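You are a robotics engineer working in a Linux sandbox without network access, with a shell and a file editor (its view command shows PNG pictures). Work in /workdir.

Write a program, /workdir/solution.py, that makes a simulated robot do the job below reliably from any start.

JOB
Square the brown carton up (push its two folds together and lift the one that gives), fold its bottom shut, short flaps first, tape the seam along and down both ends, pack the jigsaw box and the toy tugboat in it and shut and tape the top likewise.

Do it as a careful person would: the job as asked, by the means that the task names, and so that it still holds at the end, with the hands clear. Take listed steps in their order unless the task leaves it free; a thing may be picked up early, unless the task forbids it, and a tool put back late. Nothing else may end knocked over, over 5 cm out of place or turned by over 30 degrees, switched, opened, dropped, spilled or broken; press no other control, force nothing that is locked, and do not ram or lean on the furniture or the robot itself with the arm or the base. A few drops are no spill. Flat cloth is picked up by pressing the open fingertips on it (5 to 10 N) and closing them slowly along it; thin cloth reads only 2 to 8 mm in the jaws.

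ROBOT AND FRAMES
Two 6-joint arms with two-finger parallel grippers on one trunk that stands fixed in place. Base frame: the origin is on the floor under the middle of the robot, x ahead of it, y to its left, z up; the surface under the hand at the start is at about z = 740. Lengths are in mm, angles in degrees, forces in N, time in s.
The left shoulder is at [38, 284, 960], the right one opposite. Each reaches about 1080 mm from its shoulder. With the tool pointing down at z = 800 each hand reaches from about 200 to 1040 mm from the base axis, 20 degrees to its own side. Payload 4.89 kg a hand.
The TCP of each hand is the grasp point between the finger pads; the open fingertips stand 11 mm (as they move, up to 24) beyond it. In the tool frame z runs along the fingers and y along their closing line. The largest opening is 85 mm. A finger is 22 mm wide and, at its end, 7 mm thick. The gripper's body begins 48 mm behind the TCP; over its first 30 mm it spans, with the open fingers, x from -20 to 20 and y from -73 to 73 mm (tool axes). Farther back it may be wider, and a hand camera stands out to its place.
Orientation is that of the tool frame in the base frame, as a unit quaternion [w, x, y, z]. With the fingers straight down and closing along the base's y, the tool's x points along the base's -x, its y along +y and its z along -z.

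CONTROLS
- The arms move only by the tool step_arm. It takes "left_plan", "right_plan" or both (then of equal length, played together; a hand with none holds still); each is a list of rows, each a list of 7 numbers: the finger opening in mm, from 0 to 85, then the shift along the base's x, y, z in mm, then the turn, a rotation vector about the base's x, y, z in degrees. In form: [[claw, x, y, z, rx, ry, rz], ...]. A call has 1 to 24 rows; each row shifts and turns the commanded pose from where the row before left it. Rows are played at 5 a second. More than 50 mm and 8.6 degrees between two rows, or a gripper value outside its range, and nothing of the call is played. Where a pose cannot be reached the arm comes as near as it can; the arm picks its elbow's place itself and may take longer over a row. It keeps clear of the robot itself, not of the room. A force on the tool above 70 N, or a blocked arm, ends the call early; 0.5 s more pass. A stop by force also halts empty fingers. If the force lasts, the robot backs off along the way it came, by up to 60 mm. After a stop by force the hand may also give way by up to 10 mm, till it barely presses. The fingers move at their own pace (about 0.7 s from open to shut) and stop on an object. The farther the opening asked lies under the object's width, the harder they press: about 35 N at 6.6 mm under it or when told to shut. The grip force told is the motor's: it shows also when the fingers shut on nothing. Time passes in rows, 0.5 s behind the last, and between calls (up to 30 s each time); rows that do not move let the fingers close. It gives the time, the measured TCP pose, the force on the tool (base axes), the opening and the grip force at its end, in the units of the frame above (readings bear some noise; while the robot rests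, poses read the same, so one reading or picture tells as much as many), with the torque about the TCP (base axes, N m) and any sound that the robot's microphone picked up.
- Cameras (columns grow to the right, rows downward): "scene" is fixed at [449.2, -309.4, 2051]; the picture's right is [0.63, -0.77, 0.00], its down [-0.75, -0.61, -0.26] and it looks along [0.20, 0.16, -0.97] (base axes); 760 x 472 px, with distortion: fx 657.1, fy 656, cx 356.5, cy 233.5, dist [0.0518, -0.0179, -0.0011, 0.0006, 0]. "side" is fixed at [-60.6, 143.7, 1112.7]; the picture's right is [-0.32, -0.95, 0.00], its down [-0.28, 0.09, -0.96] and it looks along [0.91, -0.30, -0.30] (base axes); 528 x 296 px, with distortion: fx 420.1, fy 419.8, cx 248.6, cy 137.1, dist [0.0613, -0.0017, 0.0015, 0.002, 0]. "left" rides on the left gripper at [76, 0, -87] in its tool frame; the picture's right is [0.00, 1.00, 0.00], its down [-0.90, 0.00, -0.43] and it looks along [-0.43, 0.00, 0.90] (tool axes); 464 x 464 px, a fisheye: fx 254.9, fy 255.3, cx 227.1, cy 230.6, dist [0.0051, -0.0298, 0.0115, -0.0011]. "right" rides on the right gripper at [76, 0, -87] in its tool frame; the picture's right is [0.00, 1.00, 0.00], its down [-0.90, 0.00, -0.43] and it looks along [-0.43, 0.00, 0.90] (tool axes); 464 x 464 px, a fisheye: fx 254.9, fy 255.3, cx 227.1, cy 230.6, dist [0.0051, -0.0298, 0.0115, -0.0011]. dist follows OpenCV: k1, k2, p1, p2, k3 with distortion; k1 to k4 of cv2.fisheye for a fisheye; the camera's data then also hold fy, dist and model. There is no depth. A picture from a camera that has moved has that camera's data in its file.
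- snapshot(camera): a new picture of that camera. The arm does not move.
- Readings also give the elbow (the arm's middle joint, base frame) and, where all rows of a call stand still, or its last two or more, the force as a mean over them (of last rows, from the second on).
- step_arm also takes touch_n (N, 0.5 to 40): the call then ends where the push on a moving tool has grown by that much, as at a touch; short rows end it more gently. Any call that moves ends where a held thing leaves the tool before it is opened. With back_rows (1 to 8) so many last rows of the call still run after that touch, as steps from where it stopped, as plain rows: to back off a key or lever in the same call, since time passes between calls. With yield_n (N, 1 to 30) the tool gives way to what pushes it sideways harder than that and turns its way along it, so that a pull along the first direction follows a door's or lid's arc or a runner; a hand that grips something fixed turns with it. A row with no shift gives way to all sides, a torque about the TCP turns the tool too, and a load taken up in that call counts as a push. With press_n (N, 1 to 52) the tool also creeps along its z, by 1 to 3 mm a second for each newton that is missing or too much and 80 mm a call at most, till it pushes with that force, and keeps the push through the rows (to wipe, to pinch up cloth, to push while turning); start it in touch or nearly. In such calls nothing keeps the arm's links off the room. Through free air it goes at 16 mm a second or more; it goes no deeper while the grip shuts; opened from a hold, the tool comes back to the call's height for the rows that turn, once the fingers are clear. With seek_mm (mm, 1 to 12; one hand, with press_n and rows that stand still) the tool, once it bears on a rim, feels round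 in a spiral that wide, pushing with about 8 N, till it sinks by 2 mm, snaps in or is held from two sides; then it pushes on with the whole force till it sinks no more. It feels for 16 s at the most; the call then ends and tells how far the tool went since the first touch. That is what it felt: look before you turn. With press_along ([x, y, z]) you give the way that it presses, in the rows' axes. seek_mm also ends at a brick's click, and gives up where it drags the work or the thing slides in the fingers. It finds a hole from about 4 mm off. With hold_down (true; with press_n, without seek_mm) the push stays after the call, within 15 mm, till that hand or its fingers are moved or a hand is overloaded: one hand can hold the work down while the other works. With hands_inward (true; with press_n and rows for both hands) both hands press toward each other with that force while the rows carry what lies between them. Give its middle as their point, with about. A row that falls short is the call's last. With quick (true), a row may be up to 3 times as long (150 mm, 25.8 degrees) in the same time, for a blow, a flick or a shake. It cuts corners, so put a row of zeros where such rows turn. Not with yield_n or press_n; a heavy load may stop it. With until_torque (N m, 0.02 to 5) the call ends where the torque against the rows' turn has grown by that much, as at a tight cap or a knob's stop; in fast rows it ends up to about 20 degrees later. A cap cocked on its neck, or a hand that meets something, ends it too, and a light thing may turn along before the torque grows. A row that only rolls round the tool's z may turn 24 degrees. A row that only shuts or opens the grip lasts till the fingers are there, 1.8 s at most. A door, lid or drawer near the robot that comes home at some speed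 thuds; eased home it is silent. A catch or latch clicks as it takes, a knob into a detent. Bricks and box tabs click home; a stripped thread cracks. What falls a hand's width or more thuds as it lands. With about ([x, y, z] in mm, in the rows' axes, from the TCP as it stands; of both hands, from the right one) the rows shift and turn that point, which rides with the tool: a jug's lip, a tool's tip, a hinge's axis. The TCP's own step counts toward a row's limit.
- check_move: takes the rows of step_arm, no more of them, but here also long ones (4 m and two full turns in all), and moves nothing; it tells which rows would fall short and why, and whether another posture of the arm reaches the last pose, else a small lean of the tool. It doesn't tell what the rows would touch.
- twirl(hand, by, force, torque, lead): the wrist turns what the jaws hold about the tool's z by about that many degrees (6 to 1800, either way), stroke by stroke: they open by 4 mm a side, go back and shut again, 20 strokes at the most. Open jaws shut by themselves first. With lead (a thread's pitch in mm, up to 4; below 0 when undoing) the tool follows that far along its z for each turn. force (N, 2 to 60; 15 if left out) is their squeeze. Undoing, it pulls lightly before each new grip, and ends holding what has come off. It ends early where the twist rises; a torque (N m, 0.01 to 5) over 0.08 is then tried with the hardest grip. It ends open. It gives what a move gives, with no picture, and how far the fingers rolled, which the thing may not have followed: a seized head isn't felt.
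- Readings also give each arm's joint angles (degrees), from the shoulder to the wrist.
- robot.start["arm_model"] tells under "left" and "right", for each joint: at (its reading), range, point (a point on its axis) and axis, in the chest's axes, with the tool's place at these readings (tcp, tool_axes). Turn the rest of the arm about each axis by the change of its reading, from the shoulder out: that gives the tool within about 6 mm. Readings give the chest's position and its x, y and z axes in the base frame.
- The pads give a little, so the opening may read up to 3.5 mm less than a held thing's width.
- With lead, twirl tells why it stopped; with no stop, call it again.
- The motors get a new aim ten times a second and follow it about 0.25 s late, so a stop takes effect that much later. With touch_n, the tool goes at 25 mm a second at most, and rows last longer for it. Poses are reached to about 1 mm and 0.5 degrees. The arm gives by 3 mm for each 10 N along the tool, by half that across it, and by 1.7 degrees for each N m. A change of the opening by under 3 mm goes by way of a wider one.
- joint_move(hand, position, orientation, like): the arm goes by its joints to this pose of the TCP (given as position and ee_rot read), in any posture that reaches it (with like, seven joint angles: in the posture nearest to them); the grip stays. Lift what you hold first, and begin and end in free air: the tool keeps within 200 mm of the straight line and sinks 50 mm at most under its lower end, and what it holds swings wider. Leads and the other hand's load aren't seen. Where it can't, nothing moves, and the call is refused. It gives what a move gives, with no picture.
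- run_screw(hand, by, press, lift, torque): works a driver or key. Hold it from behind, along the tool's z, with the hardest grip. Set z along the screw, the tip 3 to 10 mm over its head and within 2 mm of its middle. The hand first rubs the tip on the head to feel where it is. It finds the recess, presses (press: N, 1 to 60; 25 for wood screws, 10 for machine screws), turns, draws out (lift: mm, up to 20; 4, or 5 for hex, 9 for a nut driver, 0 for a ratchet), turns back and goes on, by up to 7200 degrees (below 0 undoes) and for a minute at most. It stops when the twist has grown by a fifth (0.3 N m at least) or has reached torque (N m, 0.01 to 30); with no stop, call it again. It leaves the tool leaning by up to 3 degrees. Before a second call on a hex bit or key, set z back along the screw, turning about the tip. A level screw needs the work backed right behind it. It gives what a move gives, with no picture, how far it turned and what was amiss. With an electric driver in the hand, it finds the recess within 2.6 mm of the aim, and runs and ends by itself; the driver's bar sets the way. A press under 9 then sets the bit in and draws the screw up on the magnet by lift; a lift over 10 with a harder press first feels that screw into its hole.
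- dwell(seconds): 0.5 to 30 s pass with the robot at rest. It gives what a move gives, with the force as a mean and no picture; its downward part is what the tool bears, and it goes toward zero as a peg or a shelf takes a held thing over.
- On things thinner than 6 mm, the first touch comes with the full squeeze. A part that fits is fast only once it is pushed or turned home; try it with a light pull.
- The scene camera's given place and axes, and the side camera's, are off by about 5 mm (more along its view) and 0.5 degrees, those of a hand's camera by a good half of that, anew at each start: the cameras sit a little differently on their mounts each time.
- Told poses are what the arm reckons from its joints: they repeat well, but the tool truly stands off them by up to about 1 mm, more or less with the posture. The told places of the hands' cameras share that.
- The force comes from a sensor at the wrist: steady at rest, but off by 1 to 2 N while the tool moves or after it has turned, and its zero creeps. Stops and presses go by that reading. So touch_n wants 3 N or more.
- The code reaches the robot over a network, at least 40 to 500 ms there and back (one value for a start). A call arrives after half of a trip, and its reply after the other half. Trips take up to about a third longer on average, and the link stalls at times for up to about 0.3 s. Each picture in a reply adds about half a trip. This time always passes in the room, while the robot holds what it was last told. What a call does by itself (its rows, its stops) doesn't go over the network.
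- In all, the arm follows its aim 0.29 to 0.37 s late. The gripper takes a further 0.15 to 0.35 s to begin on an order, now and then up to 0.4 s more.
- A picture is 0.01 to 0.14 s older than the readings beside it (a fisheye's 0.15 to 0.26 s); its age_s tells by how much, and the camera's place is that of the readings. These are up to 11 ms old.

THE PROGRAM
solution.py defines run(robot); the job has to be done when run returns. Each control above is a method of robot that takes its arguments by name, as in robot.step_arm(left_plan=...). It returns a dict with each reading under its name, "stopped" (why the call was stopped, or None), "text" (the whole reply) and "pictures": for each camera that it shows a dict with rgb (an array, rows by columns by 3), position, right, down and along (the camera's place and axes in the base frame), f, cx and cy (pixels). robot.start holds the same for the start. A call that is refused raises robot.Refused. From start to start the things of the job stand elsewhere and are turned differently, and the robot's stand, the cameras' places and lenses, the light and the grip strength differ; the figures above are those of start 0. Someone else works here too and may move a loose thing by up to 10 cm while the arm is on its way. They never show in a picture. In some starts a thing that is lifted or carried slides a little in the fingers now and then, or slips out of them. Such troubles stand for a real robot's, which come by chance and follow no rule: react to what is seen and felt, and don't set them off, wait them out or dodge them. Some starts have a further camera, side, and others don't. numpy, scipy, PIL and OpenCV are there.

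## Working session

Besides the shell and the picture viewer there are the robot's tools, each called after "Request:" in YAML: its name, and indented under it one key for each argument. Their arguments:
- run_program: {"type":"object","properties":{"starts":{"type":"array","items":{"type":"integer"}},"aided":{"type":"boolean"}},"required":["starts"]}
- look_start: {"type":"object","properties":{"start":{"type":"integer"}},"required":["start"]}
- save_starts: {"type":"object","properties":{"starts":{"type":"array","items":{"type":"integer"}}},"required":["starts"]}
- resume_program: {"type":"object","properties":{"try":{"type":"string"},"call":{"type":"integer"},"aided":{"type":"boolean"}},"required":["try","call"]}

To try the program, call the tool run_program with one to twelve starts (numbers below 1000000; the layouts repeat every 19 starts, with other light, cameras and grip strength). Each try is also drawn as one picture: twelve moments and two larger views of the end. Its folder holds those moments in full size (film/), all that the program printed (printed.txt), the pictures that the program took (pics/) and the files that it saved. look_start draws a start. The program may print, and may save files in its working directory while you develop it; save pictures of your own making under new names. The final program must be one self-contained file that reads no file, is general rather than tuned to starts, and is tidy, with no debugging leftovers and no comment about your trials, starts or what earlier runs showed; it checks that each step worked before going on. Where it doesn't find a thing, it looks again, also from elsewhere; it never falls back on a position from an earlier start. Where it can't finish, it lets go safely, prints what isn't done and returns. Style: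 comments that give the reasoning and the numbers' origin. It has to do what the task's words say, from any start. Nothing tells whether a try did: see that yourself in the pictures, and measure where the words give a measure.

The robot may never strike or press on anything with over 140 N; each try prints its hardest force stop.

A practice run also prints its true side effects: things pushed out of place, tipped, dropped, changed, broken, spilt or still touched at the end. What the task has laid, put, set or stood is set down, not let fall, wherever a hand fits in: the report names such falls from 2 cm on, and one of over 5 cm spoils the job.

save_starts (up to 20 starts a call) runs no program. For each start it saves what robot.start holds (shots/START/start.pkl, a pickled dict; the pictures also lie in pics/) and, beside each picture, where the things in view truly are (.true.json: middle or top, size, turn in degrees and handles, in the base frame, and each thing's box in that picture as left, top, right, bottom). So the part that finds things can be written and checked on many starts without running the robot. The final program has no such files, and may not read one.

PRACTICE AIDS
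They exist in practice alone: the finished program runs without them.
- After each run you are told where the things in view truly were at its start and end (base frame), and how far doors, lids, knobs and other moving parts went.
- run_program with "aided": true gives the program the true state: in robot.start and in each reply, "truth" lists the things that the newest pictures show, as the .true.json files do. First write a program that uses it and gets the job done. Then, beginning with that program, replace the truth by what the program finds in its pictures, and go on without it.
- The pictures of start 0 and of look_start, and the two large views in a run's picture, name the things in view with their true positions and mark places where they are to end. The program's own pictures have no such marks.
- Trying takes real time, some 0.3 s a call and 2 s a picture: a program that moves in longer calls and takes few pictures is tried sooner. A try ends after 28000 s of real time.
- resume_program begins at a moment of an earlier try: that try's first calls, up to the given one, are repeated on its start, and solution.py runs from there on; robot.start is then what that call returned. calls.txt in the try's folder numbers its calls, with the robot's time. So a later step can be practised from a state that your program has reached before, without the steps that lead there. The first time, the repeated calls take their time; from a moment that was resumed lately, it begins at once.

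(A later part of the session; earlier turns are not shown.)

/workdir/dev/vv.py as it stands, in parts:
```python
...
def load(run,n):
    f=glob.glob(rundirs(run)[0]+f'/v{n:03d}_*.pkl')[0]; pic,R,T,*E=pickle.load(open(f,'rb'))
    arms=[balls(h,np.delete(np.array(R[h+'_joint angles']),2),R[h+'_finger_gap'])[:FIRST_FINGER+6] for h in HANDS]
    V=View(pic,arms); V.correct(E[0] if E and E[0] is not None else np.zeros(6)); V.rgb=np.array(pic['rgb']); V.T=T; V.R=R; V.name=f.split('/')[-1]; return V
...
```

Request:
run_program:
  starts: [112,113,114,115,116,117,118,119,120,121]

```text
start 112: the program ran to its end; ended at 1364 s after 395 calls; force stops 0; side effects: none; picture: runs/053_start112/film.png
truly, at the start (base frame, mm): brown carton middle [597.0, 19.0, 742.0], turned -27.0 degrees; jigsaw box middle [629.0, 268.0, 760.0], turned -129.0 degrees; brown carton inside top [575.0, -25.0, 818.0], turned -27.0 degrees; toy tugboat middle [387.0, 33.0, 763.0], turned 159.0 degrees; brown carton back bottom flap middle [688.0, -133.0, 751.0], turned to 0.0 degrees (shut 90.0, open 0.0); brown carton front bottom flap middle [555.0, -65.0, 742.0], turned to 0.0 degrees (shut 90.0, open 0.0); brown carton left bottom flap middle [525.0, -45.0, 748.0], turned to 0.0 degrees (shut 90.0, open 0.0); brown carton back wall middle [731.0, -49.0, 751.0], turned to 178.0 degrees (shut 90.0, open 0.0); brown carton left wall middle [566.0, 35.0, 748.0], turned to 2.0 degrees (shut 90.0, open 0.0); brown carton left top flap middle [607.0, 115.0, 748.0], turned to 0.0 degrees (shut 90.0, open 0.0); brown carton front top flap middle [640.0, 103.0, 742.0], turned to 0.0 degrees (shut 90.0, open 0.0); leaflet middle [949.0, 145.0, 873.0], turned -51.0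 degrees; brown carton back top flap middle [773.0, 35.0, 751.0], turned to 0.0 degrees (shut 90.0, open 0.0)
truly, at the end (base frame, mm): brown carton middle [683.0, -126.0, 797.0], turned 169.0 degrees; jigsaw box middle [723.0, -55.0, 766.0], turned -100.0 degrees; brown carton inside top [698.0, -51.0, 748.0], turned 169.0 degrees; toy tugboat middle [653.0, -51.0, 770.0], turned 81.0 degrees
truly, parts that move: brown carton back bottom flap turns from 90 (shut) to 0 (open) degrees: 0 at the start, 0 to 90.5 on the way, 90 at the end; brown carton front bottom flap turns from 90 (shut) to 0 (open) degrees: 0 at the start, 0 to 90.6 on the way, 90 at the end; brown carton left bottom flap turns from 90 (shut) to 0 (open) degrees: 0 at the start, 0 to 154.9 on the way, 89.7 at the end; brown carton back wall turns from 90 (shut) to 0 (open) degrees: 178 at the start, 51.6 to 178 on the way, 90.7 at the end; brown carton left wall turns from 90 (shut) to 0 (open) degrees: 2 at the start, 2 to 128.4 on the way, 89.3 at the end; brown carton left top flap turns from 90 (shut) to 0 (open) degrees: 0 at the start, 0 to 156.6 on the way, 95.2 at the end; brown carton front top flap turns from 90 (shut) to 0 (open) degrees: 0 at the start, -49.9 to 90.6 on the way, 90.5 at the end; brown carton back top flap turns from 90 (shut) to 0 (open) degrees: 0 at the start, -48.5 to 90.5 on the way, 90.5 at the end
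The carton is packed and taped.

start 113: the program ran to its end; ended at 1373 s after 408 calls; force stops 0; side effects: none; picture: runs/053_start113/film.png
truly, at the start (base frame, mm): brown carton middle [707.0, -30.0, 742.0], turned -59.0 degrees; jigsaw box middle [723.0, 221.0, 760.0], turned 127.0 degrees; brown carton inside top [664.0, -55.0, 818.0], turned -59.0 degrees; toy tugboat middle [510.0, 128.0, 763.0], turned 74.0 degrees; brown carton back bottom flap middle [703.0, -207.0, 751.0], turned to 0.0 degrees (shut 90.0, open 0.0); brown carton right bottom flap middle [724.0, -235.0, 744.0], turned to -0.0 degrees (shut 90.0, open 0.0); brown carton front bottom flap middle [626.0, -78.0, 742.0], turned to 0.0 degrees (shut 90.0, open 0.0); brown carton left bottom flap middle [612.0, -46.0, 748.0], turned to 0.0 degrees (shut 90.0, open 0.0); brown carton back wall middle [784.0, -159.0, 751.0], turned to 178.0 degrees (shut 90.0, open 0.0); brown carton right wall middle [802.0, -189.0, 744.0], turned to 2.0 degrees (shut 90.0, open 0.0); brown carton left wall middle [689.0, 0.0, 748.0], turned to 2.0 degrees (shut 90.0, open 0.0); brown carton back top flap middle [864.0, -111.0, 751.0], turned to 0.0 degrees (shut 90.0, open 0.0); brown carton right top flap middle [879.0, -143.0, 744.0], turned to -0.0 degrees (shut 90.0, open 0.0); brown carton front top flap middle [788.0, 18.0, 742.0], turned to 0.0 degrees (shut 90.0, open 0.0); brown carton left top flap middle [766.0, 46.0, 748.0], turned to 0.0 degrees (shut 90.0, open 0.0)
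truly, at the end (base frame, mm): brown carton middle [693.0, -165.0, 797.0], turned 160.0 degrees; jigsaw box middle [741.0, -101.0, 766.0], turned -108.0 degrees; brown carton inside top [720.0, -93.0, 748.0], turned 160.0 degrees; toy tugboat middle [674.0, -85.0, 770.0], turned 70.0 degrees
truly, parts that move: brown carton back bottom flap turns from 90 (shut) to 0 (open) degrees: 0 at the start, 0 to 90.5 on the way, 90 at the end; brown carton right bottom flap turns from 90 (shut) to 0 (open) degrees: -0 at the start, -0.4 to 154.1 on the way, 89.7 at the end; brown carton front bottom flap turns from 90 (shut) to 0 (open) degrees: 0 at the start, 0 to 90.5 on the way, 90 at the end; brown carton left bottom flap turns from 90 (shut) to 0 (open) degrees: 0 at the start, 0 to 155 on the way, 89.7 at the end; brown carton back wall turns from 90 (shut) to 0 (open) degrees: 178 at the start, 51.3 to 178 on the way, 92.5 at the end; brown carton right wall turns from 90 (shut) to 0 (open) degrees: 2 at the start, 2 to 128.7 on the way, 87.5 at the end; brown carton left wall turns from 90 (shut) to 0 (open) degrees: 2 at the start, 2 to 128.7 on the way, 87.5 at the end; brown carton back top flap turns from 90 (shut) to 0 (open) degrees: 0 at the start, -49.1 to 90.4 on the way, 90.4 at the end
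Trouble while trying to tape the bottom: the right hand lost what it held.
The gun has slipped from the fingers.
The carton is packed and taped.

start 114: the program ran to its end; ended at 1445 s after 414 calls; force stops 0; side effects: none; picture: runs/053_start114/film.png
truly, at the start (base frame, mm): brown carton middle [703.0, -119.0, 742.0], turned -32.0 degrees; jigsaw box middle [550.0, 86.0, 760.0], turned 41.0 degrees; brown carton inside top [677.0, -161.0, 818.0], turned -32.0 degrees; toy tugboat middle [493.0, -53.0, 763.0], turned -119.0 degrees; brown carton left top flap middle [721.0, -24.0, 748.0], turned to 0.0 degrees (shut 90.0, open 0.0); brown carton left wall middle [674.0, -101.0, 748.0], turned to 2.0 degrees (shut 90.0, open 0.0); brown carton front top flap middle [753.0, -40.0, 742.0], turned to 0.0 degrees (shut 90.0, open 0.0); brown carton left bottom flap middle [626.0, -177.0, 748.0], turned to 0.0 degrees (shut 90.0, open 0.0); brown carton front bottom flap middle [653.0, -199.0, 742.0], turned to 0.0 degrees (shut 90.0, open 0.0); brown carton back bottom flap middle [780.0, -278.0, 751.0], turned to 0.0 degrees (shut 90.0, open 0.0); brown carton right bottom flap middle [812.0, -294.0, 744.0], turned to -0.0 degrees (shut 90.0, open 0.0); brown carton back wall middle [830.0, -199.0, 751.0], turned to 178.0 degrees (shut 90.0, open 0.0); brown carton right wall middle [860.0, -218.0, 744.0], turned to 2.0 degrees (shut 90.0, open 0.0)
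truly, at the end (base frame, mm): brown carton middle [707.0, -235.0, 797.0], turned 170.0 degrees; jigsaw box middle [746.0, -158.0, 766.0], turned -100.0 degrees; brown carton inside top [721.0, -159.0, 748.0], turned 170.0 degrees; toy tugboat middle [678.0, -143.0, 770.0], turned -99.0 degrees
truly, parts that move: brown carton left top flap turns from 90 (shut) to 0 (open) degrees: 0 at the start, 0 to 155.4 on the way, 94.4 at the end; brown carton left wall turns from 90 (shut) to 0 (open) degrees: 2 at the start, 2 to 130.1 on the way, 88.9 at the end; brown carton front top flap turns from 90 (shut) to 0 (open) degrees: 0 at the start, -48.4 to 90.5 on the way, 90.5 at the end; brown carton left bottom flap turns from 90 (shut) to 0 (open) degrees: 0 at the start, -0.2 to 153.5 on the way, 89.7 at the end; brown carton front bottom flap turns from 90 (shut) to 0 (open) degrees: 0 at the start, 0 to 90.5 on the way, 90 at the end; brown carton back bottom flap turns from 90 (shut) to 0 (open) degrees: 0 at the start, 0 to 90.5 on the way, 90 at the end; brown carton right bottom flap turns from 90 (shut) to 0 (open) degrees: -0 at the start, -0.1 to 153.3 on the way, 89.7 at the end; brown carton back wall turns from 90 (shut) to 0 (open) degrees: 178 at the start, 49.9 to 178 on the way, 91.1 at the end
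The carton is packed and taped.

start 115: the program ran to its end; ended at 1414 s after 389 calls; force stops 0; side effects: none; picture: runs/053_start115/film.png
truly, at the start (base frame, mm): brown carton middle [718.0, -127.0, 742.0], turned -63.0 degrees; jigsaw box middle [679.0, 156.0, 760.0], turned -152.0 degrees; brown carton inside top [674.0, -150.0, 818.0], turned -63.0 degrees; toy tugboat middle [575.0, 50.0, 763.0], turned -8.0 degrees; brown carton back bottom flap middle [703.0, -303.0, 751.0], turned to 0.0 degrees (shut 90.0, open 0.0); brown carton right bottom flap middle [722.0, -333.0, 744.0], turned to -0.0 degrees (shut 90.0, open 0.0); brown carton back wall middle [786.0, -260.0, 751.0], turned to 178.0 degrees (shut 90.0, open 0.0); brown carton right wall middle [802.0, -292.0, 744.0], turned to 2.0 degrees (shut 90.0, open 0.0); brown carton front bottom flap middle [634.0, -170.0, 742.0], turned to 0.0 degrees (shut 90.0, open 0.0); brown carton back top flap middle [870.0, -218.0, 751.0], turned to 0.0 degrees (shut 90.0, open 0.0); brown carton right top flap middle [882.0, -251.0, 744.0], turned to -0.0 degrees (shut 90.0, open 0.0); brown carton left bottom flap middle [622.0, -137.0, 748.0], turned to 0.0 degrees (shut 90.0, open 0.0); brown carton left wall middle [702.0, -96.0, 748.0], turned to 2.0 degrees (shut 90.0, open 0.0); brown carton front top flap middle [801.0, -84.0, 742.0], turned to 0.0 degrees (shut 90.0, open 0.0); brown carton left top flap middle [782.0, -55.0, 748.0], turned to 0.0 degrees (shut 90.0, open 0.0); red tape gun middle [1018.0, -414.0, 769.0], turned 52.0 degrees
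truly, at the end (base frame, mm): brown carton middle [709.0, -231.0, 797.0], turned 170.0 degrees; jigsaw box middle [746.0, -161.0, 766.0], turned 79.0 degrees; brown carton inside top [722.0, -155.0, 748.0], turned 170.0 degrees; toy tugboat middle [679.0, -142.0, 770.0], turned -99.0 degrees
truly, parts that move: brown carton back bottom flap turns from 90 (shut) to 0 (open) degrees: 0 at the start, 0 to 90.5 on the way, 90 at the end; brown carton right bottom flap turns from 90 (shut) to 0 (open) degrees: -0 at the start, -0 to 154.2 on the way, 89.7 at the end; brown carton back wall turns from 90 (shut) to 0 (open) degrees: 178 at the start, 51.7 to 178 on the way, 91.5 at the end; brown carton right wall turns from 90 (shut) to 0 (open) degrees: 2 at the start, 2 to 128.3 on the way, 88.5 at the end; brown carton front bottom flap turns from 90 (shut) to 0 (open) degrees: 0 at the start, 0 to 90.5 on the way, 90 at the end; brown carton back top flap turns from 90 (shut) to 0 (open) degrees: 0 at the start, -49 to 90.5 on the way, 90.5 at the end; brown carton right top flap turns from 90 (shut) to 0 (open) degrees: -0 at the start, -1.5 to 154 on the way, 93.6 at the end; brown carton left bottom flap turns from 90 (shut) to 0 (open) degrees: 0 at the start, -0.1 to 154.5 on the way, 89.7 at the end
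The carton is packed and taped.

start 116: the program ran to its end; ended at 1298 s after 380 calls; force stops 0; side effects: none; picture: runs/053_start116/film.png
truly, at the start (base frame, mm): brown carton middle [639.0, -128.0, 742.0], turned -29.0 degrees; jigsaw box middle [569.0, 128.0, 760.0], turned -85.0 degrees; brown carton inside top [615.0, -171.0, 818.0], turned -29.0 degrees; toy tugboat middle [438.0, 15.0, 763.0], turned 132.0 degrees; brown carton left bottom flap middle [564.0, -190.0, 748.0], turned to 0.0 degrees (shut 90.0, open 0.0); brown carton front bottom flap middle [593.0, -210.0, 742.0], turned to 0.0 degrees (shut 90.0, open 0.0); brown carton left top flap middle [651.0, -32.0, 748.0], turned to 0.0 degrees (shut 90.0, open 0.0); brown carton left wall middle [608.0, -111.0, 748.0], turned to 2.0 degrees (shut 90.0, open 0.0); brown carton back bottom flap middle [724.0, -283.0, 751.0], turned to 0.0 degrees (shut 90.0, open 0.0); brown carton front top flap middle [684.0, -46.0, 742.0], turned to 0.0 degrees (shut 90.0, open 0.0); brown carton right bottom flap middle [757.0, -296.0, 744.0], turned to -0.0 degrees (shut 90.0, open 0.0); brown carton back wall middle [770.0, -200.0, 751.0], turned to 178.0 degrees (shut 90.0, open 0.0); brown carton right wall middle [801.0, -218.0, 744.0], turned to 2.0 degrees (shut 90.0, open 0.0); brown carton back top flap middle [815.0, -118.0, 751.0], turned to 0.0 degrees (shut 90.0, open 0.0); brown carton right top flap middle [844.0, -139.0, 744.0], turned to -0.0 degrees (shut 90.0, open 0.0)
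truly, at the end (base frame, mm): brown carton middle [676.0, -204.0, 797.0], turned -160.0 degrees; jigsaw box middle [676.0, -126.0, 766.0], turned 110.0 degrees; brown carton inside top [651.0, -132.0, 748.0], turned -160.0 degrees; toy tugboat middle [613.0, -155.0, 770.0], turned 112.0 degrees
truly, parts that move: brown carton left bottom flap turns from 90 (shut) to 0 (open) degrees: 0 at the start, 0 to 154.3 on the way, 89.7 at the end; brown carton front bottom flap turns from 90 (shut) to 0 (open) degrees: 0 at the start, 0 to 90.6 on the way, 90 at the end; brown carton left top flap turns from 90 (shut) to 0 (open) degrees: 0 at the start, 0 to 155.8 on the way, 94.6 at the end; brown carton left wall turns from 90 (shut) to 0 (open) degrees: 2 at the start, 2 to 129.6 on the way, 89.5 at the end; brown carton back bottom flap turns from 90 (shut) to 0 (open) degrees: 0 at the start, 0 to 90.7 on the way, 90 at the end; brown carton front top flap turns from 90 (shut) to 0 (open) degrees: 0 at the start, -47.9 to 90.6 on the way, 90.5 at the end; brown carton right bottom flap turns from 90 (shut) to 0 (open) degrees: -0 at the start, -0.1 to 155.5 on the way, 89.7 at the end; brown carton back wall turns from 90 (shut) to 0 (open) degrees: 178 at the start, 50.4 to 178 on the way, 90.5 at the end
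The carton is packed and taped.

start 117: the program ran to its end; ended at 1512 s after 439 calls; force stops 0; side effects: none; picture: runs/053_start117/film.png
truly, at the start (base frame, mm): brown carton middle [679.0, -102.0, 742.0], turned -66.0 degrees; jigsaw box middle [706.0, 149.0, 760.0], turned -93.0 degrees; brown carton inside top [634.0, -122.0, 818.0], turned -66.0 degrees; toy tugboat middle [484.0, 58.0, 763.0], turned 125.0 degrees; brown carton back bottom flap middle [654.0, -277.0, 751.0], turned to 0.0 degrees (shut 90.0, open 0.0); brown carton right bottom flap middle [672.0, -308.0, 744.0], turned to -0.0 degrees (shut 90.0, open 0.0); brown carton back wall middle [740.0, -239.0, 751.0], turned to 178.0 degrees (shut 90.0, open 0.0); brown carton right wall middle [754.0, -272.0, 744.0], turned to 2.0 degrees (shut 90.0, open 0.0); brown carton left wall middle [665.0, -70.0, 748.0], turned to 2.0 degrees (shut 90.0, open 0.0); brown carton left bottom flap middle [583.0, -107.0, 748.0], turned to 0.0 degrees (shut 90.0, open 0.0); brown carton right top flap middle [837.0, -235.0, 744.0], turned to -0.0 degrees (shut 90.0, open 0.0); brown carton back top flap middle [826.0, -201.0, 751.0], turned to 0.0 degrees (shut 90.0, open 0.0); brown carton left top flap middle [747.0, -34.0, 748.0], turned to 0.0 degrees (shut 90.0, open 0.0); brown carton front bottom flap middle [594.0, -140.0, 742.0], turned to 0.0 degrees (shut 90.0, open 0.0); brown carton front top flap middle [765.0, -64.0, 742.0], turned to 0.0 degrees (shut 90.0, open 0.0)
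truly, at the end (base frame, mm): brown carton middle [669.0, -243.0, 797.0], turned 159.0 degrees; jigsaw box middle [719.0, -182.0, 766.0], turned -110.0 degrees; brown carton inside top [697.0, -172.0, 748.0], turned 159.0 degrees; toy tugboat middle [653.0, -162.0, 770.0], turned 72.0 degrees
truly, parts that move: brown carton back bottom flap turns from 90 (shut) to 0 (open) degrees: 0 at the start, -1.2 to 90.5 on the way, 90 at the end; brown carton right bottom flap turns from 90 (shut) to 0 (open) degrees: -0 at the start, -0.2 to 153.3 on the way, 89.7 at the end; brown carton back wall turns from 90 (shut) to 0 (open) degrees: 178 at the start, 51.2 to 178 on the way, 90.9 at the end; brown carton right wall turns from 90 (shut) to 0 (open) degrees: 2 at the start, 2 to 128.8 on the way, 89.1 at the end; brown carton left wall turns from 90 (shut) to 0 (open) degrees: 2 at the start, 2 to 128.8 on the way, 89.1 at the end; brown carton left bottom flap turns from 90 (shut) to 0 (open) degrees: 0 at the start, 0 to 154.3 on the way, 89.7 at the end; brown carton right top flap turns from 90 (shut) to 0 (open) degrees: -0 at the start, -1.5 to 153.4 on the way, 93.6 at the end; brown carton back top flap turns from 90 (shut) to 0 (open) degrees: 0 at the start, -49.2 to 90.5 on the way, 90.5 at the end
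The carton is packed and taped.

start 118: the program ran to its end; ended at 1314 s after 381 calls; force stops 0; side effects: none; picture: runs/053_start118/film.png
truly, at the start (base frame, mm): brown carton middle [750.0, -20.0, 742.0], turned -62.0 degrees; jigsaw box middle [640.0, 234.0, 760.0], turned 133.0 degrees; brown carton inside top [706.0, -43.0, 818.0], turned -62.0 degrees; toy tugboat middle [487.0, 124.0, 763.0], turned 143.0 degrees; brown carton back bottom flap middle [737.0, -196.0, 751.0], turned to 0.0 degrees (shut 90.0, open 0.0); brown carton right bottom flap middle [757.0, -225.0, 744.0], turned to -0.0 degrees (shut 90.0, open 0.0); brown carton back wall middle [820.0, -152.0, 751.0], turned to 178.0 degrees (shut 90.0, open 0.0); brown carton right wall middle [837.0, -183.0, 744.0], turned to 2.0 degrees (shut 90.0, open 0.0); brown carton front bottom flap middle [667.0, -64.0, 742.0], turned to 0.0 degrees (shut 90.0, open 0.0); brown carton left bottom flap middle [654.0, -31.0, 748.0], turned to 0.0 degrees (shut 90.0, open 0.0); brown carton right top flap middle [916.0, -141.0, 744.0], turned to -0.0 degrees (shut 90.0, open 0.0); brown carton back top flap middle [903.0, -108.0, 751.0], turned to 0.0 degrees (shut 90.0, open 0.0); brown carton left wall middle [734.0, 11.0, 748.0], turned to 2.0 degrees (shut 90.0, open 0.0); brown carton left top flap middle [813.0, 53.0, 748.0], turned to 0.0 degrees (shut 90.0, open 0.0); brown carton front top flap middle [833.0, 24.0, 742.0], turned to 0.0 degrees (shut 90.0, open 0.0)
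truly, at the end (base frame, mm): brown carton middle [701.0, -205.0, 797.0], turned 169.0 degrees; jigsaw box middle [741.0, -136.0, 766.0], turned -100.0 degrees; brown carton inside top [716.0, -130.0, 748.0], turned 169.0 degrees; toy tugboat middle [672.0, -127.0, 770.0], turned 82.0 degrees
truly, parts that move: brown carton back bottom flap turns from 90 (shut) to 0 (open) degrees: 0 at the start, 0 to 90.5 on the way, 90 at the end; brown carton right bottom flap turns from 90 (shut) to 0 (open) degrees: -0 at the start, -0 to 154.5 on the way, 89.7 at the end; brown carton back wall turns from 90 (shut) to 0 (open) degrees: 178 at the start, 51.7 to 178 on the way, 91.1 at the end; brown carton right wall turns from 90 (shut) to 0 (open) degrees: 2 at the start, 2 to 128.3 on the way, 88.9 at the end; brown carton front bottom flap turns from 90 (shut) to 0 (open) degrees: 0 at the start, 0 to 90.5 on the way, 90 at the end; brown carton left bottom flap turns from 90 (shut) to 0 (open) degrees: 0 at the start, 0 to 154.2 on the way, 89.7 at the end; brown carton right top flap turns from 90 (shut) to 0 (open) degrees: -0 at the start, -1.5 to 153.6 on the way, 93.4 at the end; brown carton back top flap turns from 90 (shut) to 0 (open) degrees: 0 at the start, -48.8 to 90.5 on the way, 90.5 at the end
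The carton is packed and taped.

start 119: the program ran to its end; ended at 1340 s after 384 calls; force stops 0; side effects: none; picture: runs/053_start119/film.png
truly, at the start (base frame, mm): brown carton middle [586.0, 47.0, 742.0], turned -64.0 degrees; jigsaw box middle [483.0, 217.0, 760.0], turned -177.0 degrees; brown carton inside top [541.0, 25.0, 818.0], turned -64.0 degrees; toy tugboat middle [333.0, 171.0, 763.0], turned -151.0 degrees; brown carton back bottom flap middle [569.0, -129.0, 751.0], turned to 0.0 degrees (shut 90.0, open 0.0); brown carton back wall middle [653.0, -87.0, 751.0], turned to 178.0 degrees (shut 90.0, open 0.0); brown carton right bottom flap middle [588.0, -159.0, 744.0], turned to -0.0 degrees (shut 90.0, open 0.0); brown carton front bottom flap middle [502.0, 5.0, 742.0], turned to 0.0 degrees (shut 90.0, open 0.0); brown carton right wall middle [668.0, -119.0, 744.0], turned to 2.0 degrees (shut 90.0, open 0.0); brown carton left bottom flap middle [490.0, 38.0, 748.0], turned to 0.0 degrees (shut 90.0, open 0.0); brown carton left wall middle [570.0, 78.0, 748.0], turned to 2.0 degrees (shut 90.0, open 0.0); brown carton back top flap middle [737.0, -46.0, 751.0], turned to 0.0 degrees (shut 90.0, open 0.0); brown carton right top flap middle [749.0, -79.0, 744.0], turned to -0.0 degrees (shut 90.0, open 0.0); brown carton front top flap middle [670.0, 89.0, 742.0], turned to 0.0 degrees (shut 90.0, open 0.0); brown carton left top flap middle [651.0, 118.0, 748.0], turned to 0.0 degrees (shut 90.0, open 0.0); leaflet middle [937.0, 202.0, 873.0], turned -48.0 degrees
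truly, at the end (base frame, mm): brown carton middle [595.0, -101.0, 797.0], turned 160.0 degrees; jigsaw box middle [646.0, -39.0, 766.0], turned 71.0 degrees; brown carton inside top [622.0, -29.0, 748.0], turned 160.0 degrees; toy tugboat middle [578.0, -22.0, 770.0], turned 73.0 degrees
truly, parts that move: brown carton back bottom flap turns from 90 (shut) to 0 (open) degrees: 0 at the start, 0 to 90.5 on the way, 90 at the end; brown carton back wall turns from 90 (shut) to 0 (open) degrees: 178 at the start, 51.2 to 178 on the way, 91.4 at the end; brown carton right bottom flap turns from 90 (shut) to 0 (open) degrees: -0 at the start, -0 to 153.3 on the way, 89.7 at the end; brown carton front bottom flap turns from 90 (shut) to 0 (open) degrees: 0 at the start, 0 to 90.5 on the way, 90 at the end; brown carton right wall turns from 90 (shut) to 0 (open) degrees: 2 at the start, 2 to 128.8 on the way, 88.6 at the end; brown carton left bottom flap turns from 90 (shut) to 0 (open) degrees: 0 at the start, 0 to 153.9 on the way, 89.7 at the end; brown carton left wall turns from 90 (shut) to 0 (open) degrees: 2 at the start, 2 to 128.8 on the way, 88.6 at the end; brown carton back top flap turns from 90 (shut) to 0 (open) degrees: 0 at the start, -49.3 to 90.5 on the way, 90.5 at the end
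The carton is packed and taped.

start 120: the program ran to its end; ended at 1355 s after 384 calls; force stops 0; side effects: none; picture: runs/053_start120/film.png
truly, at the start (base frame, mm): brown carton middle [616.0, -41.0, 742.0], turned -61.0 degrees; jigsaw box middle [607.0, 234.0, 760.0], turned -92.0 degrees; brown carton inside top [573.0, -65.0, 818.0], turned -61.0 degrees; toy tugboat middle [473.0, 194.0, 763.0], turned -154.0 degrees; brown carton right bottom flap middle [628.0, -247.0, 744.0], turned to -0.0 degrees (shut 90.0, open 0.0); brown carton back bottom flap middle [607.0, -218.0, 751.0], turned to 0.0 degrees (shut 90.0, open 0.0); brown carton right wall middle [706.0, -203.0, 744.0], turned to 2.0 degrees (shut 90.0, open 0.0); brown carton back wall middle [689.0, -172.0, 751.0], turned to 178.0 degrees (shut 90.0, open 0.0); brown carton right top flap middle [785.0, -159.0, 744.0], turned to -0.0 degrees (shut 90.0, open 0.0); brown carton back top flap middle [771.0, -126.0, 751.0], turned to 0.0 degrees (shut 90.0, open 0.0); brown carton left top flap middle [677.0, 33.0, 748.0], turned to 0.0 degrees (shut 90.0, open 0.0); brown carton front bottom flap middle [534.0, -87.0, 742.0], turned to 0.0 degrees (shut 90.0, open 0.0); brown carton left wall middle [599.0, -11.0, 748.0], turned to 2.0 degrees (shut 90.0, open 0.0); brown carton left bottom flap middle [520.0, -54.0, 748.0], turned to 0.0 degrees (shut 90.0, open 0.0); brown carton front top flap middle [698.0, 4.0, 742.0], turned to 0.0 degrees (shut 90.0, open 0.0); leaflet middle [936.0, 153.0, 873.0], turned -48.0 degrees
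truly, at the end (base frame, mm): brown carton middle [685.0, -178.0, 797.0], turned -161.0 degrees; jigsaw box middle [685.0, -98.0, 766.0], turned -70.0 degrees; brown carton inside top [660.0, -106.0, 748.0], turned -161.0 degrees; toy tugboat middle [621.0, -127.0, 770.0], turned 110.0 degrees
truly, parts that move: brown carton right bottom flap turns from 90 (shut) to 0 (open) degrees: -0 at the start, -0.1 to 154.2 on the way, 89.7 at the end; brown carton back bottom flap turns from 90 (shut) to 0 (open) degrees: 0 at the start, 0 to 90.5 on the way, 90 at the end; brown carton right wall turns from 90 (shut) to 0 (open) degrees: 2 at the start, 2 to 128.5 on the way, 89 at the end; brown carton back wall turns from 90 (shut) to 0 (open) degrees: 178 at the start, 51.5 to 178 on the way, 91 at the end; brown carton right top flap turns from 90 (shut) to 0 (open) degrees: -0 at the start, -1.5 to 154.9 on the way, 94.1 at the end; brown carton back top flap turns from 90 (shut) to 0 (open) degrees: 0 at the start, -48.3 to 90.5 on the way, 90.5 at the end; brown carton left top flap turns from 90 (shut) to 0 (open) degrees: 0 at the start, 0 to 156.5 on the way, 95 at the end; brown carton front bottom flap turns from 90 (shut) to 0 (open) degrees: 0 at the start, 0 to 90.6 on the way, 90 at the end
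The carton is packed and taped.

start 121: the program ran to its end; ended at 1310 s after 383 calls; force stops 0; side effects: none; picture: runs/053_start121/film.png
truly, at the start (base frame, mm): brown carton middle [638.0, -37.0, 742.0], turned -57.0 degrees; jigsaw box middle [509.0, 171.0, 760.0], turned 177.0 degrees; brown carton inside top [596.0, -64.0, 818.0], turned -57.0 degrees; toy tugboat middle [419.0, 18.0, 763.0], turned -71.0 degrees; brown carton back bottom flap middle [640.0, -214.0, 751.0], turned to 0.0 degrees (shut 90.0, open 0.0); brown carton right bottom flap middle [662.0, -241.0, 744.0], turned to -0.0 degrees (shut 90.0, open 0.0); brown carton back wall middle [719.0, -163.0, 751.0], turned to 178.0 degrees (shut 90.0, open 0.0); brown carton right wall middle [738.0, -193.0, 744.0], turned to 2.0 degrees (shut 90.0, open 0.0); brown carton front bottom flap middle [559.0, -88.0, 742.0], turned to 0.0 degrees (shut 90.0, open 0.0); brown carton left bottom flap middle [543.0, -56.0, 748.0], turned to 0.0 degrees (shut 90.0, open 0.0); brown carton back top flap middle [798.0, -112.0, 751.0], turned to 0.0 degrees (shut 90.0, open 0.0); brown carton right top flap middle [814.0, -144.0, 744.0], turned to -0.0 degrees (shut 90.0, open 0.0); brown carton left wall middle [619.0, -7.0, 748.0], turned to 2.0 degrees (shut 90.0, open 0.0); brown carton front top flap middle [717.0, 14.0, 742.0], turned to 0.0 degrees (shut 90.0, open 0.0); brown carton left top flap middle [695.0, 41.0, 748.0], turned to 0.0 degrees (shut 90.0, open 0.0); leaflet middle [986.0, 103.0, 873.0], turned -48.0 degrees
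truly, at the end (base frame, mm): brown carton middle [662.0, -173.0, 797.0], turned 169.0 degrees; jigsaw box middle [701.0, -104.0, 766.0], turned -100.0 degrees; brown carton inside top [676.0, -97.0, 748.0], turned 169.0 degrees; toy tugboat middle [633.0, -92.0, 770.0], turned 81.0 degrees
truly, parts that move: brown carton back bottom flap turns from 90 (shut) to 0 (open) degrees: 0 at the start, 0 to 90.5 on the way, 90 at the end; brown carton right bottom flap turns from 90 (shut) to 0 (open) degrees: -0 at the start, -0 to 154.7 on the way, 89.7 at the end; brown carton back wall turns from 90 (shut) to 0 (open) degrees: 178 at the start, 51.1 to 178 on the way, 90.7 at the end; brown carton right wall turns from 90 (shut) to 0 (open) degrees: 2 at the start, 2 to 128.9 on the way, 89.3 at the end; brown carton front bottom flap turns from 90 (shut) to 0 (open) degrees: 0 at the start, 0 to 90.6 on the way, 90 at the end; brown carton left bottom flap turns from 90 (shut) to 0 (open) degrees: 0 at the start, 0 to 154.7 on the way, 89.7 at the end; brown carton back top flap turns from 90 (shut) to 0 (open) degrees: 0 at the start, -47.5 to 90.5 on the way, 90.5 at the end; brown carton right top flap turns from 90 (shut) to 0 (open) degrees: -0 at the start, -1.5 to 154.5 on the way, 94 at the end
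The carton is packed and taped.
```

```bash
cd /workdir; ls runs/053_start112 runs/053_start112/film; ls runs/053_start112/pics | grep png | tail -12; sed -n 502,608p src/p5_job.py; sed -n 800,895p src/p5_job.py
```

```text
runs/053_start112:
calls.txt
film
film.png
pics
printed.txt
solution.py

runs/053_start112/film:
00_0s.png
01_33s.png
02_74s.png
03_119s.png
04_205s.png
05_296s.png
06_478s.png
07_658s.png
08_857s.png
09_1004s.png
10_1178s.png
11_1364s.png
345_left.png
351_left.png
352_right.png
362_left.png
363_right.png
374_left.png
382_right.png
385_right.png
390_right.png
430_right.png
436_right.png
446_left.png
    # ------------------------------------------------------------ taping

    def room_for_gun(self, place, box):
        """Room to take the gun from place, and to work on the carton at box while it lies there."""
        margin = self.plan.taking_gun(place)
        if margin > 0 and place != self.places['gun']:
            planner = Planner(self.room.with_thing('gun', place, *GUN_BLOCKS))
            margin = min(margin, 15 + planner.spot_margin(box, -15))
        return margin

    def gun_in_hand(self):
        """Where the right hand's camera sees the middle of the gun's red hub, from where it should be."""
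        view, hand = self.arms.view('right'), self.arms.pose('right')
        disc = cuboid(range(-50, 51, 2), range(-50, 51, 2), (0,))
        disc = disc[np.linalg.norm(disc, axis=1) < 50]
        points = hand.p + (GUN_HUB + UP * GUN_MIDDLE + disc - GUN_GRIP.p) @ GUN_GRIP.R @ hand.R.T
        red = np.nan_to_num(view.sample('red', points[None])[0])
        return red @ disc / max(red.sum(), 1) if red.sum() > 300 else np.full(3, np.inf)

    def bring_gun(self, goal):
        """Pick up the gun and take it to goal, with a new grip if it slides in the fingers on the way."""
        for _ in range(3):
            self.pick_up('gun', 'right', on_gun, GUN_LOAD)
            self.arms.travel({'right': goal})
            # The roller is twice as far from the fingers as the hub, and has to be within 10 mm of the seam.
            if norm(self.gun_in_hand()) < 9:
                return
            self.expect_held('gun', 'right')
            self.put_back('right')
        raise Failed('the gun keeps sliding in the fingers')

    def return_gun(self):
        """If the gun had to be dragged nearer, drag it back."""
        for _ in range(7):
            gun = self.places['gun']
            home = self.homes.get('gun', gun)
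            if gun.distance(home) < 25 and abs(wrap(gun.yaw - home.yaw)) < 14:
                return
            self.drag('gun', home._replace(yaw=gun.yaw + wrap(home.yaw - gun.yaw)))
        raise Failed("the gun doesn't get back to its place")

    def hold_down(self, aim, force):
        """Press the left hand down with this force on the shut flaps, where aim has it just touching."""
        arms = self.arms
        zero = arms.tare()['left']
        arms.move({'left': aim.plus(UP * 12)}, stride=15)
        depth = force * 0.5     # arm and fingers together give by 0.5 to 0.6 mm for each newton
        for _ in range(3):
            arms.move({'left': aim.plus(UP * -depth)}, stride=5, settle=2)
            missing = force - (arms.force('left') - zero)[2]
            if abs(missing) < 0.2 * force:
                break
            depth += np.clip(missing * 0.55, -6, 6)
        self.holding_down = True
        if abs(missing) > 0.5 * force or abs(depth - 0.57 * force) > 8:
            raise Failed("the flaps don't lie flat under the hand")

    def tape(self, hinge):
        """Hold the long flaps shut with the left hand and draw the gun along the seam with the right."""
        arms = self.arms
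        self.fetch('gun', lambda place: self.room_for_gun(place, self.places['carton']))
        arms.park('right')
        box = self.approach('carton', lambda box: {'left': across_seam(box, hinge).plus(UP * HOVER)},
                            [standing_box(hinge, long, 90) for long in range(30, 91, 12)])
        swing = self.chosen(self.plan.taping(box, hinge), 'tape the seam')
        self.hold_down(across_seam(box, hinge), 23)
        self.note('carton', box, standing_box(hinge))
        self.bring_gun(rolling(box, hinge, END + 18, 35, 8))
        arms.move({'right': rolling(box, hinge, END + 18, -TAIL, 5)}, stride=25)
        roller = Roller(arms, box, hinge)
        roller.up_far_end()
        roller.along_top(HAND_OVER)
        # The tape holds the flaps shut now, so the left hand can get out of the gun's way.
        side = beside_seam(box, hinge, swing)
        lifted = across_seam(box, hinge).plus(UP * 25)
        arms.move({'left': lifted}, stride=10)
        arms.move({'left': lifted.plus(box.v * 130)})
        arms.travel({'left': side.plus(UP * 30)}, ignore=('carton',), settle=0)
        self.hold_down(side, 24)
        roller.along_top(-LONG_FLAP_HALF)
        roller.down_near_end()
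        arms.move({'right': rolling(box, hinge, -END - 45, 40, 30), 'left': side.plus(UP * 60)}, stride=25)
        self.holding_down = False
        self.put_back('right')
        if not self.check('gun', ['right']):
            self.find('gun')
        self.check_tape(hinge)

    def check_tape(self, hinge):
        """Look at each end of the carton from outside: tape has to show down it and along the seam.

        It is orange, or white with glare, so it is known by being unlike the card to either side.
        """
        box, top = self.places['carton'], hinge - TABLE
        for end in (1, -1):
            parts = {'along the seam': box.points(cuboid(end * np.linspace(0, 98, 15), (0,), (top + 4,))),
                     'down an end': box.points(cuboid((end * (HALF_LONG + 2),), (0,), top - np.arange(12, 33, 2)))}
            for hand in HANDS[::-end]:
                self.arms.park(OTHER[hand])
                if self.look_at(hand, box.at(end * 90, 0, hinge), 230, side=end * box.u, slants=(40, 30)):
                    view = self.arms.view(hand)
                    for part, line in parts.items():
                        unlike = np.array([view.difference(line + box.v * v, line + box.v * v * 5) for v in both(9)])
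                        if (unlike < 0.14).mean() > 0.45:     # tape differs by 0.3 or more, bare card by 0.1
                            raise Failed(f'there is no tape {part}')
                    break

                ('tape the top', lambda: self.tape(UPRIGHT)),
                ('put the tape gun back', self.return_gun),
                ('take the hands away', lambda: self.arms.park(*HANDS))]


class Roller:
    """One pass of the gun's roller: up the far end, along the seam, down the near end.

    Tape sticks where the roller presses with 3 N or more, and parts when the roller goes more than
    30 mm without pressing. Over 9 N sideways twists the gun in the fingers. The roller's true place
    is known only to a few mm, so each surface is found by feel and the force is trimmed on the way.
    """
    FAR_FORCE, TOP_FORCE, NEAR_FORCE = 5.5, 7.5, 7.0    # the far end is pressed squarely across the gun
    GIVE_ALONG, GIVE_ACROSS = 0.35, 1.9     # mm for each newton, along and across the gun

    def __init__(self, arms, box, hinge):
        self.arms, self.box, self.hinge = arms, box, hinge
        self.zero = arms.tare()['right']
        self.error = np.array([0, BOARD])   # along the seam and upward: where the surfaces are felt to be
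        self.u = END

    def give(self, push, pitch):
        """How far the roller is pushed away by a force (along the seam, upward)."""
        along = np.array([sind(pitch), -cosd(pitch)])
        return self.GIVE_ACROSS * push + (self.GIVE_ALONG - self.GIVE_ACROSS) * along * (along @ push)

    def go(self, *stops, stride=5.0):
        """Each stop is (u, height, pitch, force on the roller along the seam, the same upward)."""
        steps = []
        for u, height, pitch, *push in stops:
            u, height = np.array([u, height]) + self.error - self.give(np.array(push, float), pitch)
            steps.append({'right': rolling(self.box, self.hinge, u, height, pitch)})
        self.arms.move(*steps, stride=stride, settle=2)
        felt = self.arms.force('right') - self.zero
        return np.array([felt @ self.box.u, felt[2]])

    def press(self, *stops, tries=2, stride=5.0):
        """Go through the stops, then trim until the last one's force is met. False if it isn't."""
        pitch, push = stops[-1][2], np.array(stops[-1][3:], float)
        normal = unit(push)
        for _ in range(tries):
            missing = norm(push) - self.go(*stops, stride=stride) @ normal
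            # Friction makes the gun seem stiffer for small steps, so take only 0.7 of each.
            if abs(missing) > 0.7:
                self.error -= normal * np.clip(0.7 * missing * (self.give(normal, pitch) @ normal), -5, 5)
            if abs(missing) < 1.6:
                return True
            stops = stops[-1:]
        return False

    def up_far_end(self):
        wall, top = self.FAR_FORCE, self.TOP_FORCE
        if not self.press((END, -TAIL, 5, wall / 2, 0), tries=5, stride=3):
            raise Failed("the roller doesn't meet the carton's end")
        self.press((END, -TAIL, 5, wall, 0))
        self.press((END, -20, 7, wall, 0))
        # The long flaps' ends make a small step: take it lightly, with the gun trailing.
        self.go((END, -4, 10, wall, 0), (END - 2, 4, 14, 3.5, 1.5), (END - 7, 11, 21, 1.5, 1),
                (HALF_LONG, ROLLER_RADIUS + 2, 28, 0, 0), (102, ROLLER_RADIUS + 2, 30, 0, 0), stride=3)
        self.u = 102
        if not self.press((self.u, ROLLER_RADIUS, 30, 0, top), tries=5, stride=2):
            raise Failed("the roller doesn't meet the flaps")

    def along_top(self, end):
        for self.u in np.linspace(self.u, end, int((self.u - end) / 45) + 2)[1:]:
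            if not self.press((self.u, ROLLER_RADIUS, 30 if self.u > -90 else 35, 0, self.TOP_FORCE), tries=4):
                raise Failed('the roller has lost the seam')

    def down_near_end(self):
        wall = self.NEAR_FORCE
        corner = [(-HALF_LONG - 2, 9, 38, 0, 4), (-END + 3, 5, 43, 0, 1), (-END - 8, -3, 47, 0, 0)]
        self.error[0] = min(self.error[0], self.error[0] / 2)
        for _ in range(4):      # pressed down, the gun bends back over the carton, and may stay on top of it
            felt = self.go(*corner, stride=3)
            if felt[1] < 5:
                break
            corner = corner[-1:]
            self.error[0] -= 4
        # The roller is just clear of the wall. As the gun has turned, the sensor's zero has shifted by up to 2.5 N.
        self.zero += self.box.u * np.clip(felt[0], -3, 3)
        if not self.press((-END - 3, -11, 48, 0, 0), (-END, -13, 48, -wall, 0), tries=7, stride=3):
            raise Failed("the roller doesn't meet the carton's near end")
        self.press((-END, -30, 50, -wall, 0), tries=3)
        self.press((-END, -TAIL - 5, 50, -wall, 0))
        # Drawn away from the wall, the tape parts at the blade.
        self.go((-END - 2, -TAIL - 5, 50, 0, 0), (-END - 50, -TAIL - 5, 41, 0, 0))


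def run(robot):
    Job(robot).work()
```

View /workdir/runs/053_start113/film.png

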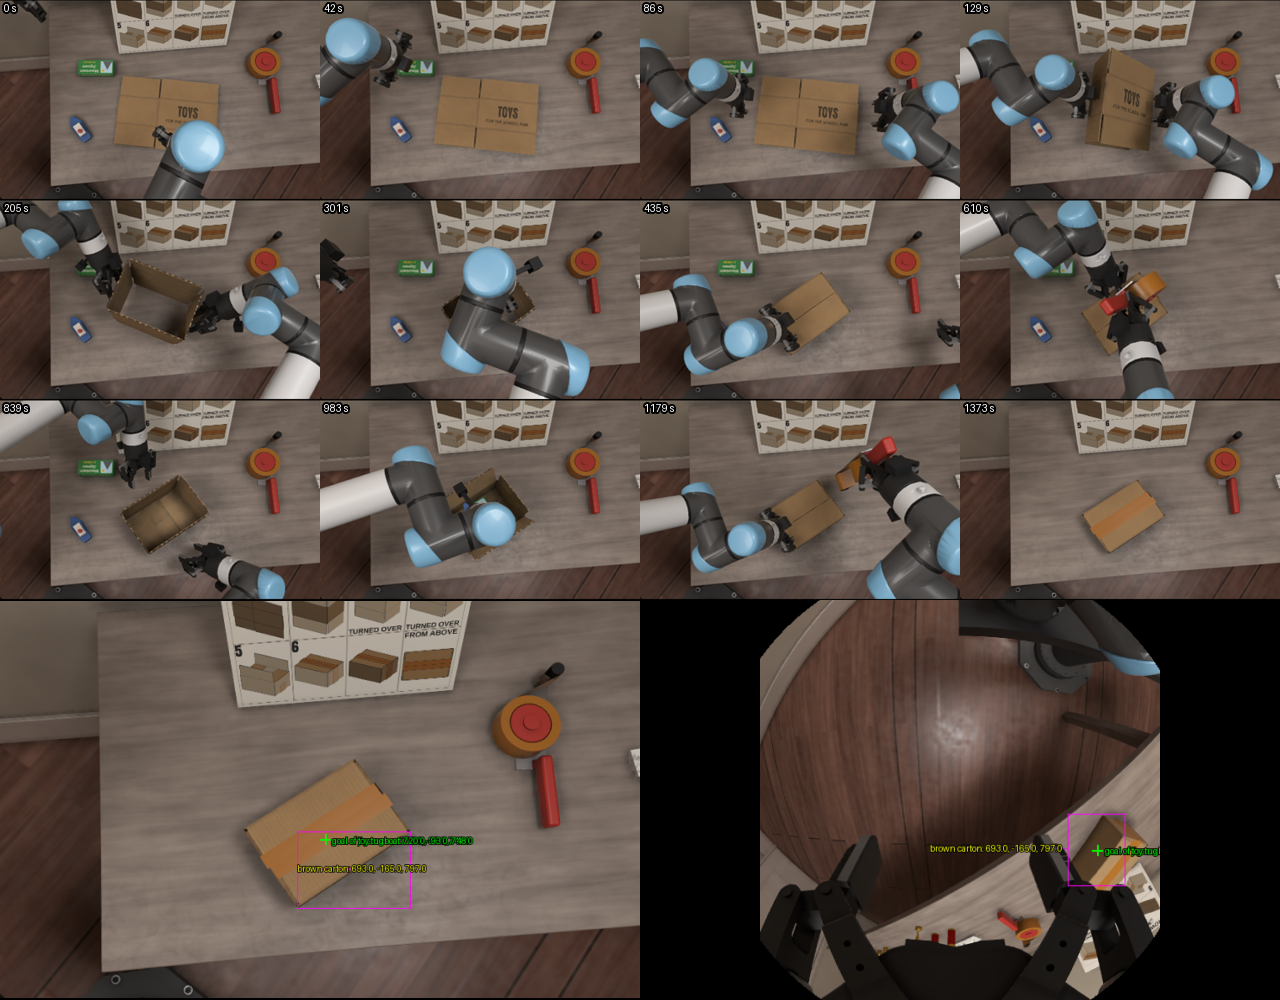

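```bash
cd /workdir/dev; cat > t18.py <<'E'
import glob,json,cv2,numpy as np,sys
run=sys.argv[1]; starts=list(map(int,sys.argv[2].split(','))); rows=[]
for s in starts:
    L=[]
    for f in sorted(glob.glob(f'/workdir/runs/{run}_start{s}/pics/*t.json')):
        p=json.load(open(f)); a=p['along'][2]; z=p['position'][2]
        hz=z+230*a
        if min(abs(a+.766),abs(a+.866))<.012 and (abs(hz-928)<7 or abs(hz-853)<7):
            im=cv2.imread(f[:-5]+'.png'); 
            r=np.array(p['right']); d=np.array(p['down'])
            ang=np.degrees(np.arctan2(-r[2],-d[2]))   # direction of world down in the picture
            M=cv2.getRotationMatrix2D((p['cx'],p['cy']),-ang,1.25); M[:,2]+=np.array([160-p['cx'],125-p['cy']])
            im=cv2.warpAffine(im,M,(320,250))
            if im.mean()<100: im=(255*(im/255.)**.7).astype(np.uint8)
            cv2.putText(im,f"{s} {'bottom' if hz>900 else 'top'} {f.split('/')[-1][:3]}",(4,14),0,.5,(255,255,0),1); L.append(im)
    print(s,len(L)); L=(L+[np.zeros((250,320,3),np.uint8)]*4)[:4]; rows.append(np.hstack(L))
cv2.imwrite(sys.argv[3],np.vstack(rows))
E
python t18.py 053 112,113,114,115,116 ../pics/a.png; python t18.py 053 117,118,119,120,121 ../pics/b.png
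```

```text
112 0
113 0
114 0
115 0
116 0
117 0
118 0
119 0
120 0
121 0
```

View /workdir/pics/a.png

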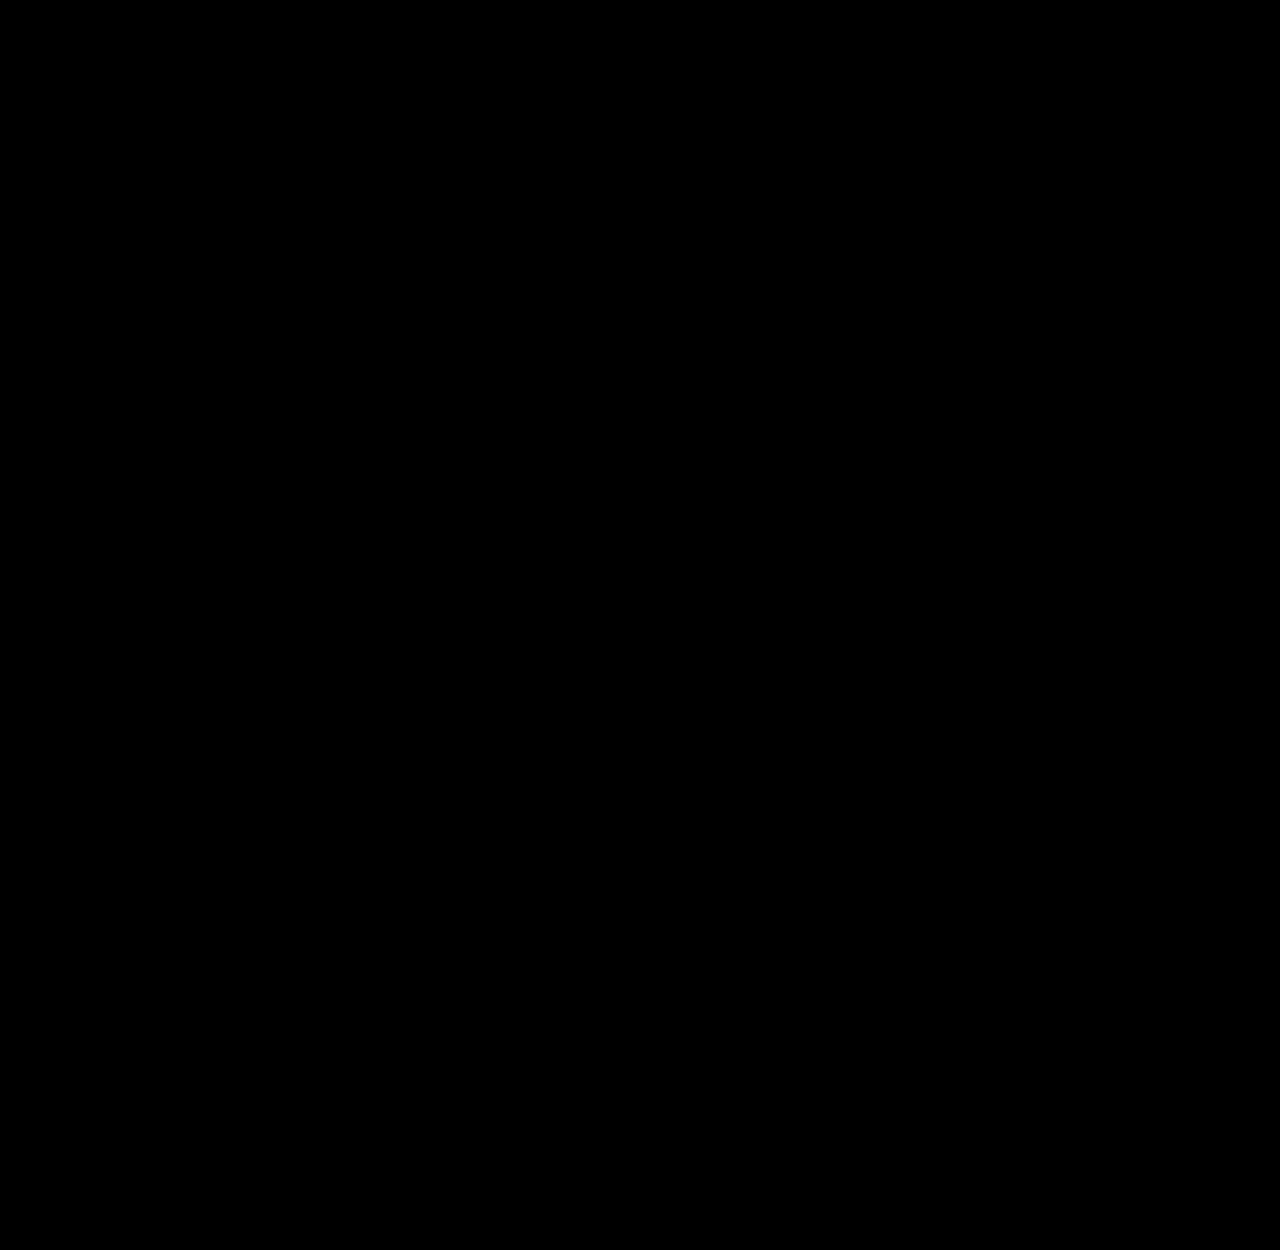

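View /workdir/pics/b.png

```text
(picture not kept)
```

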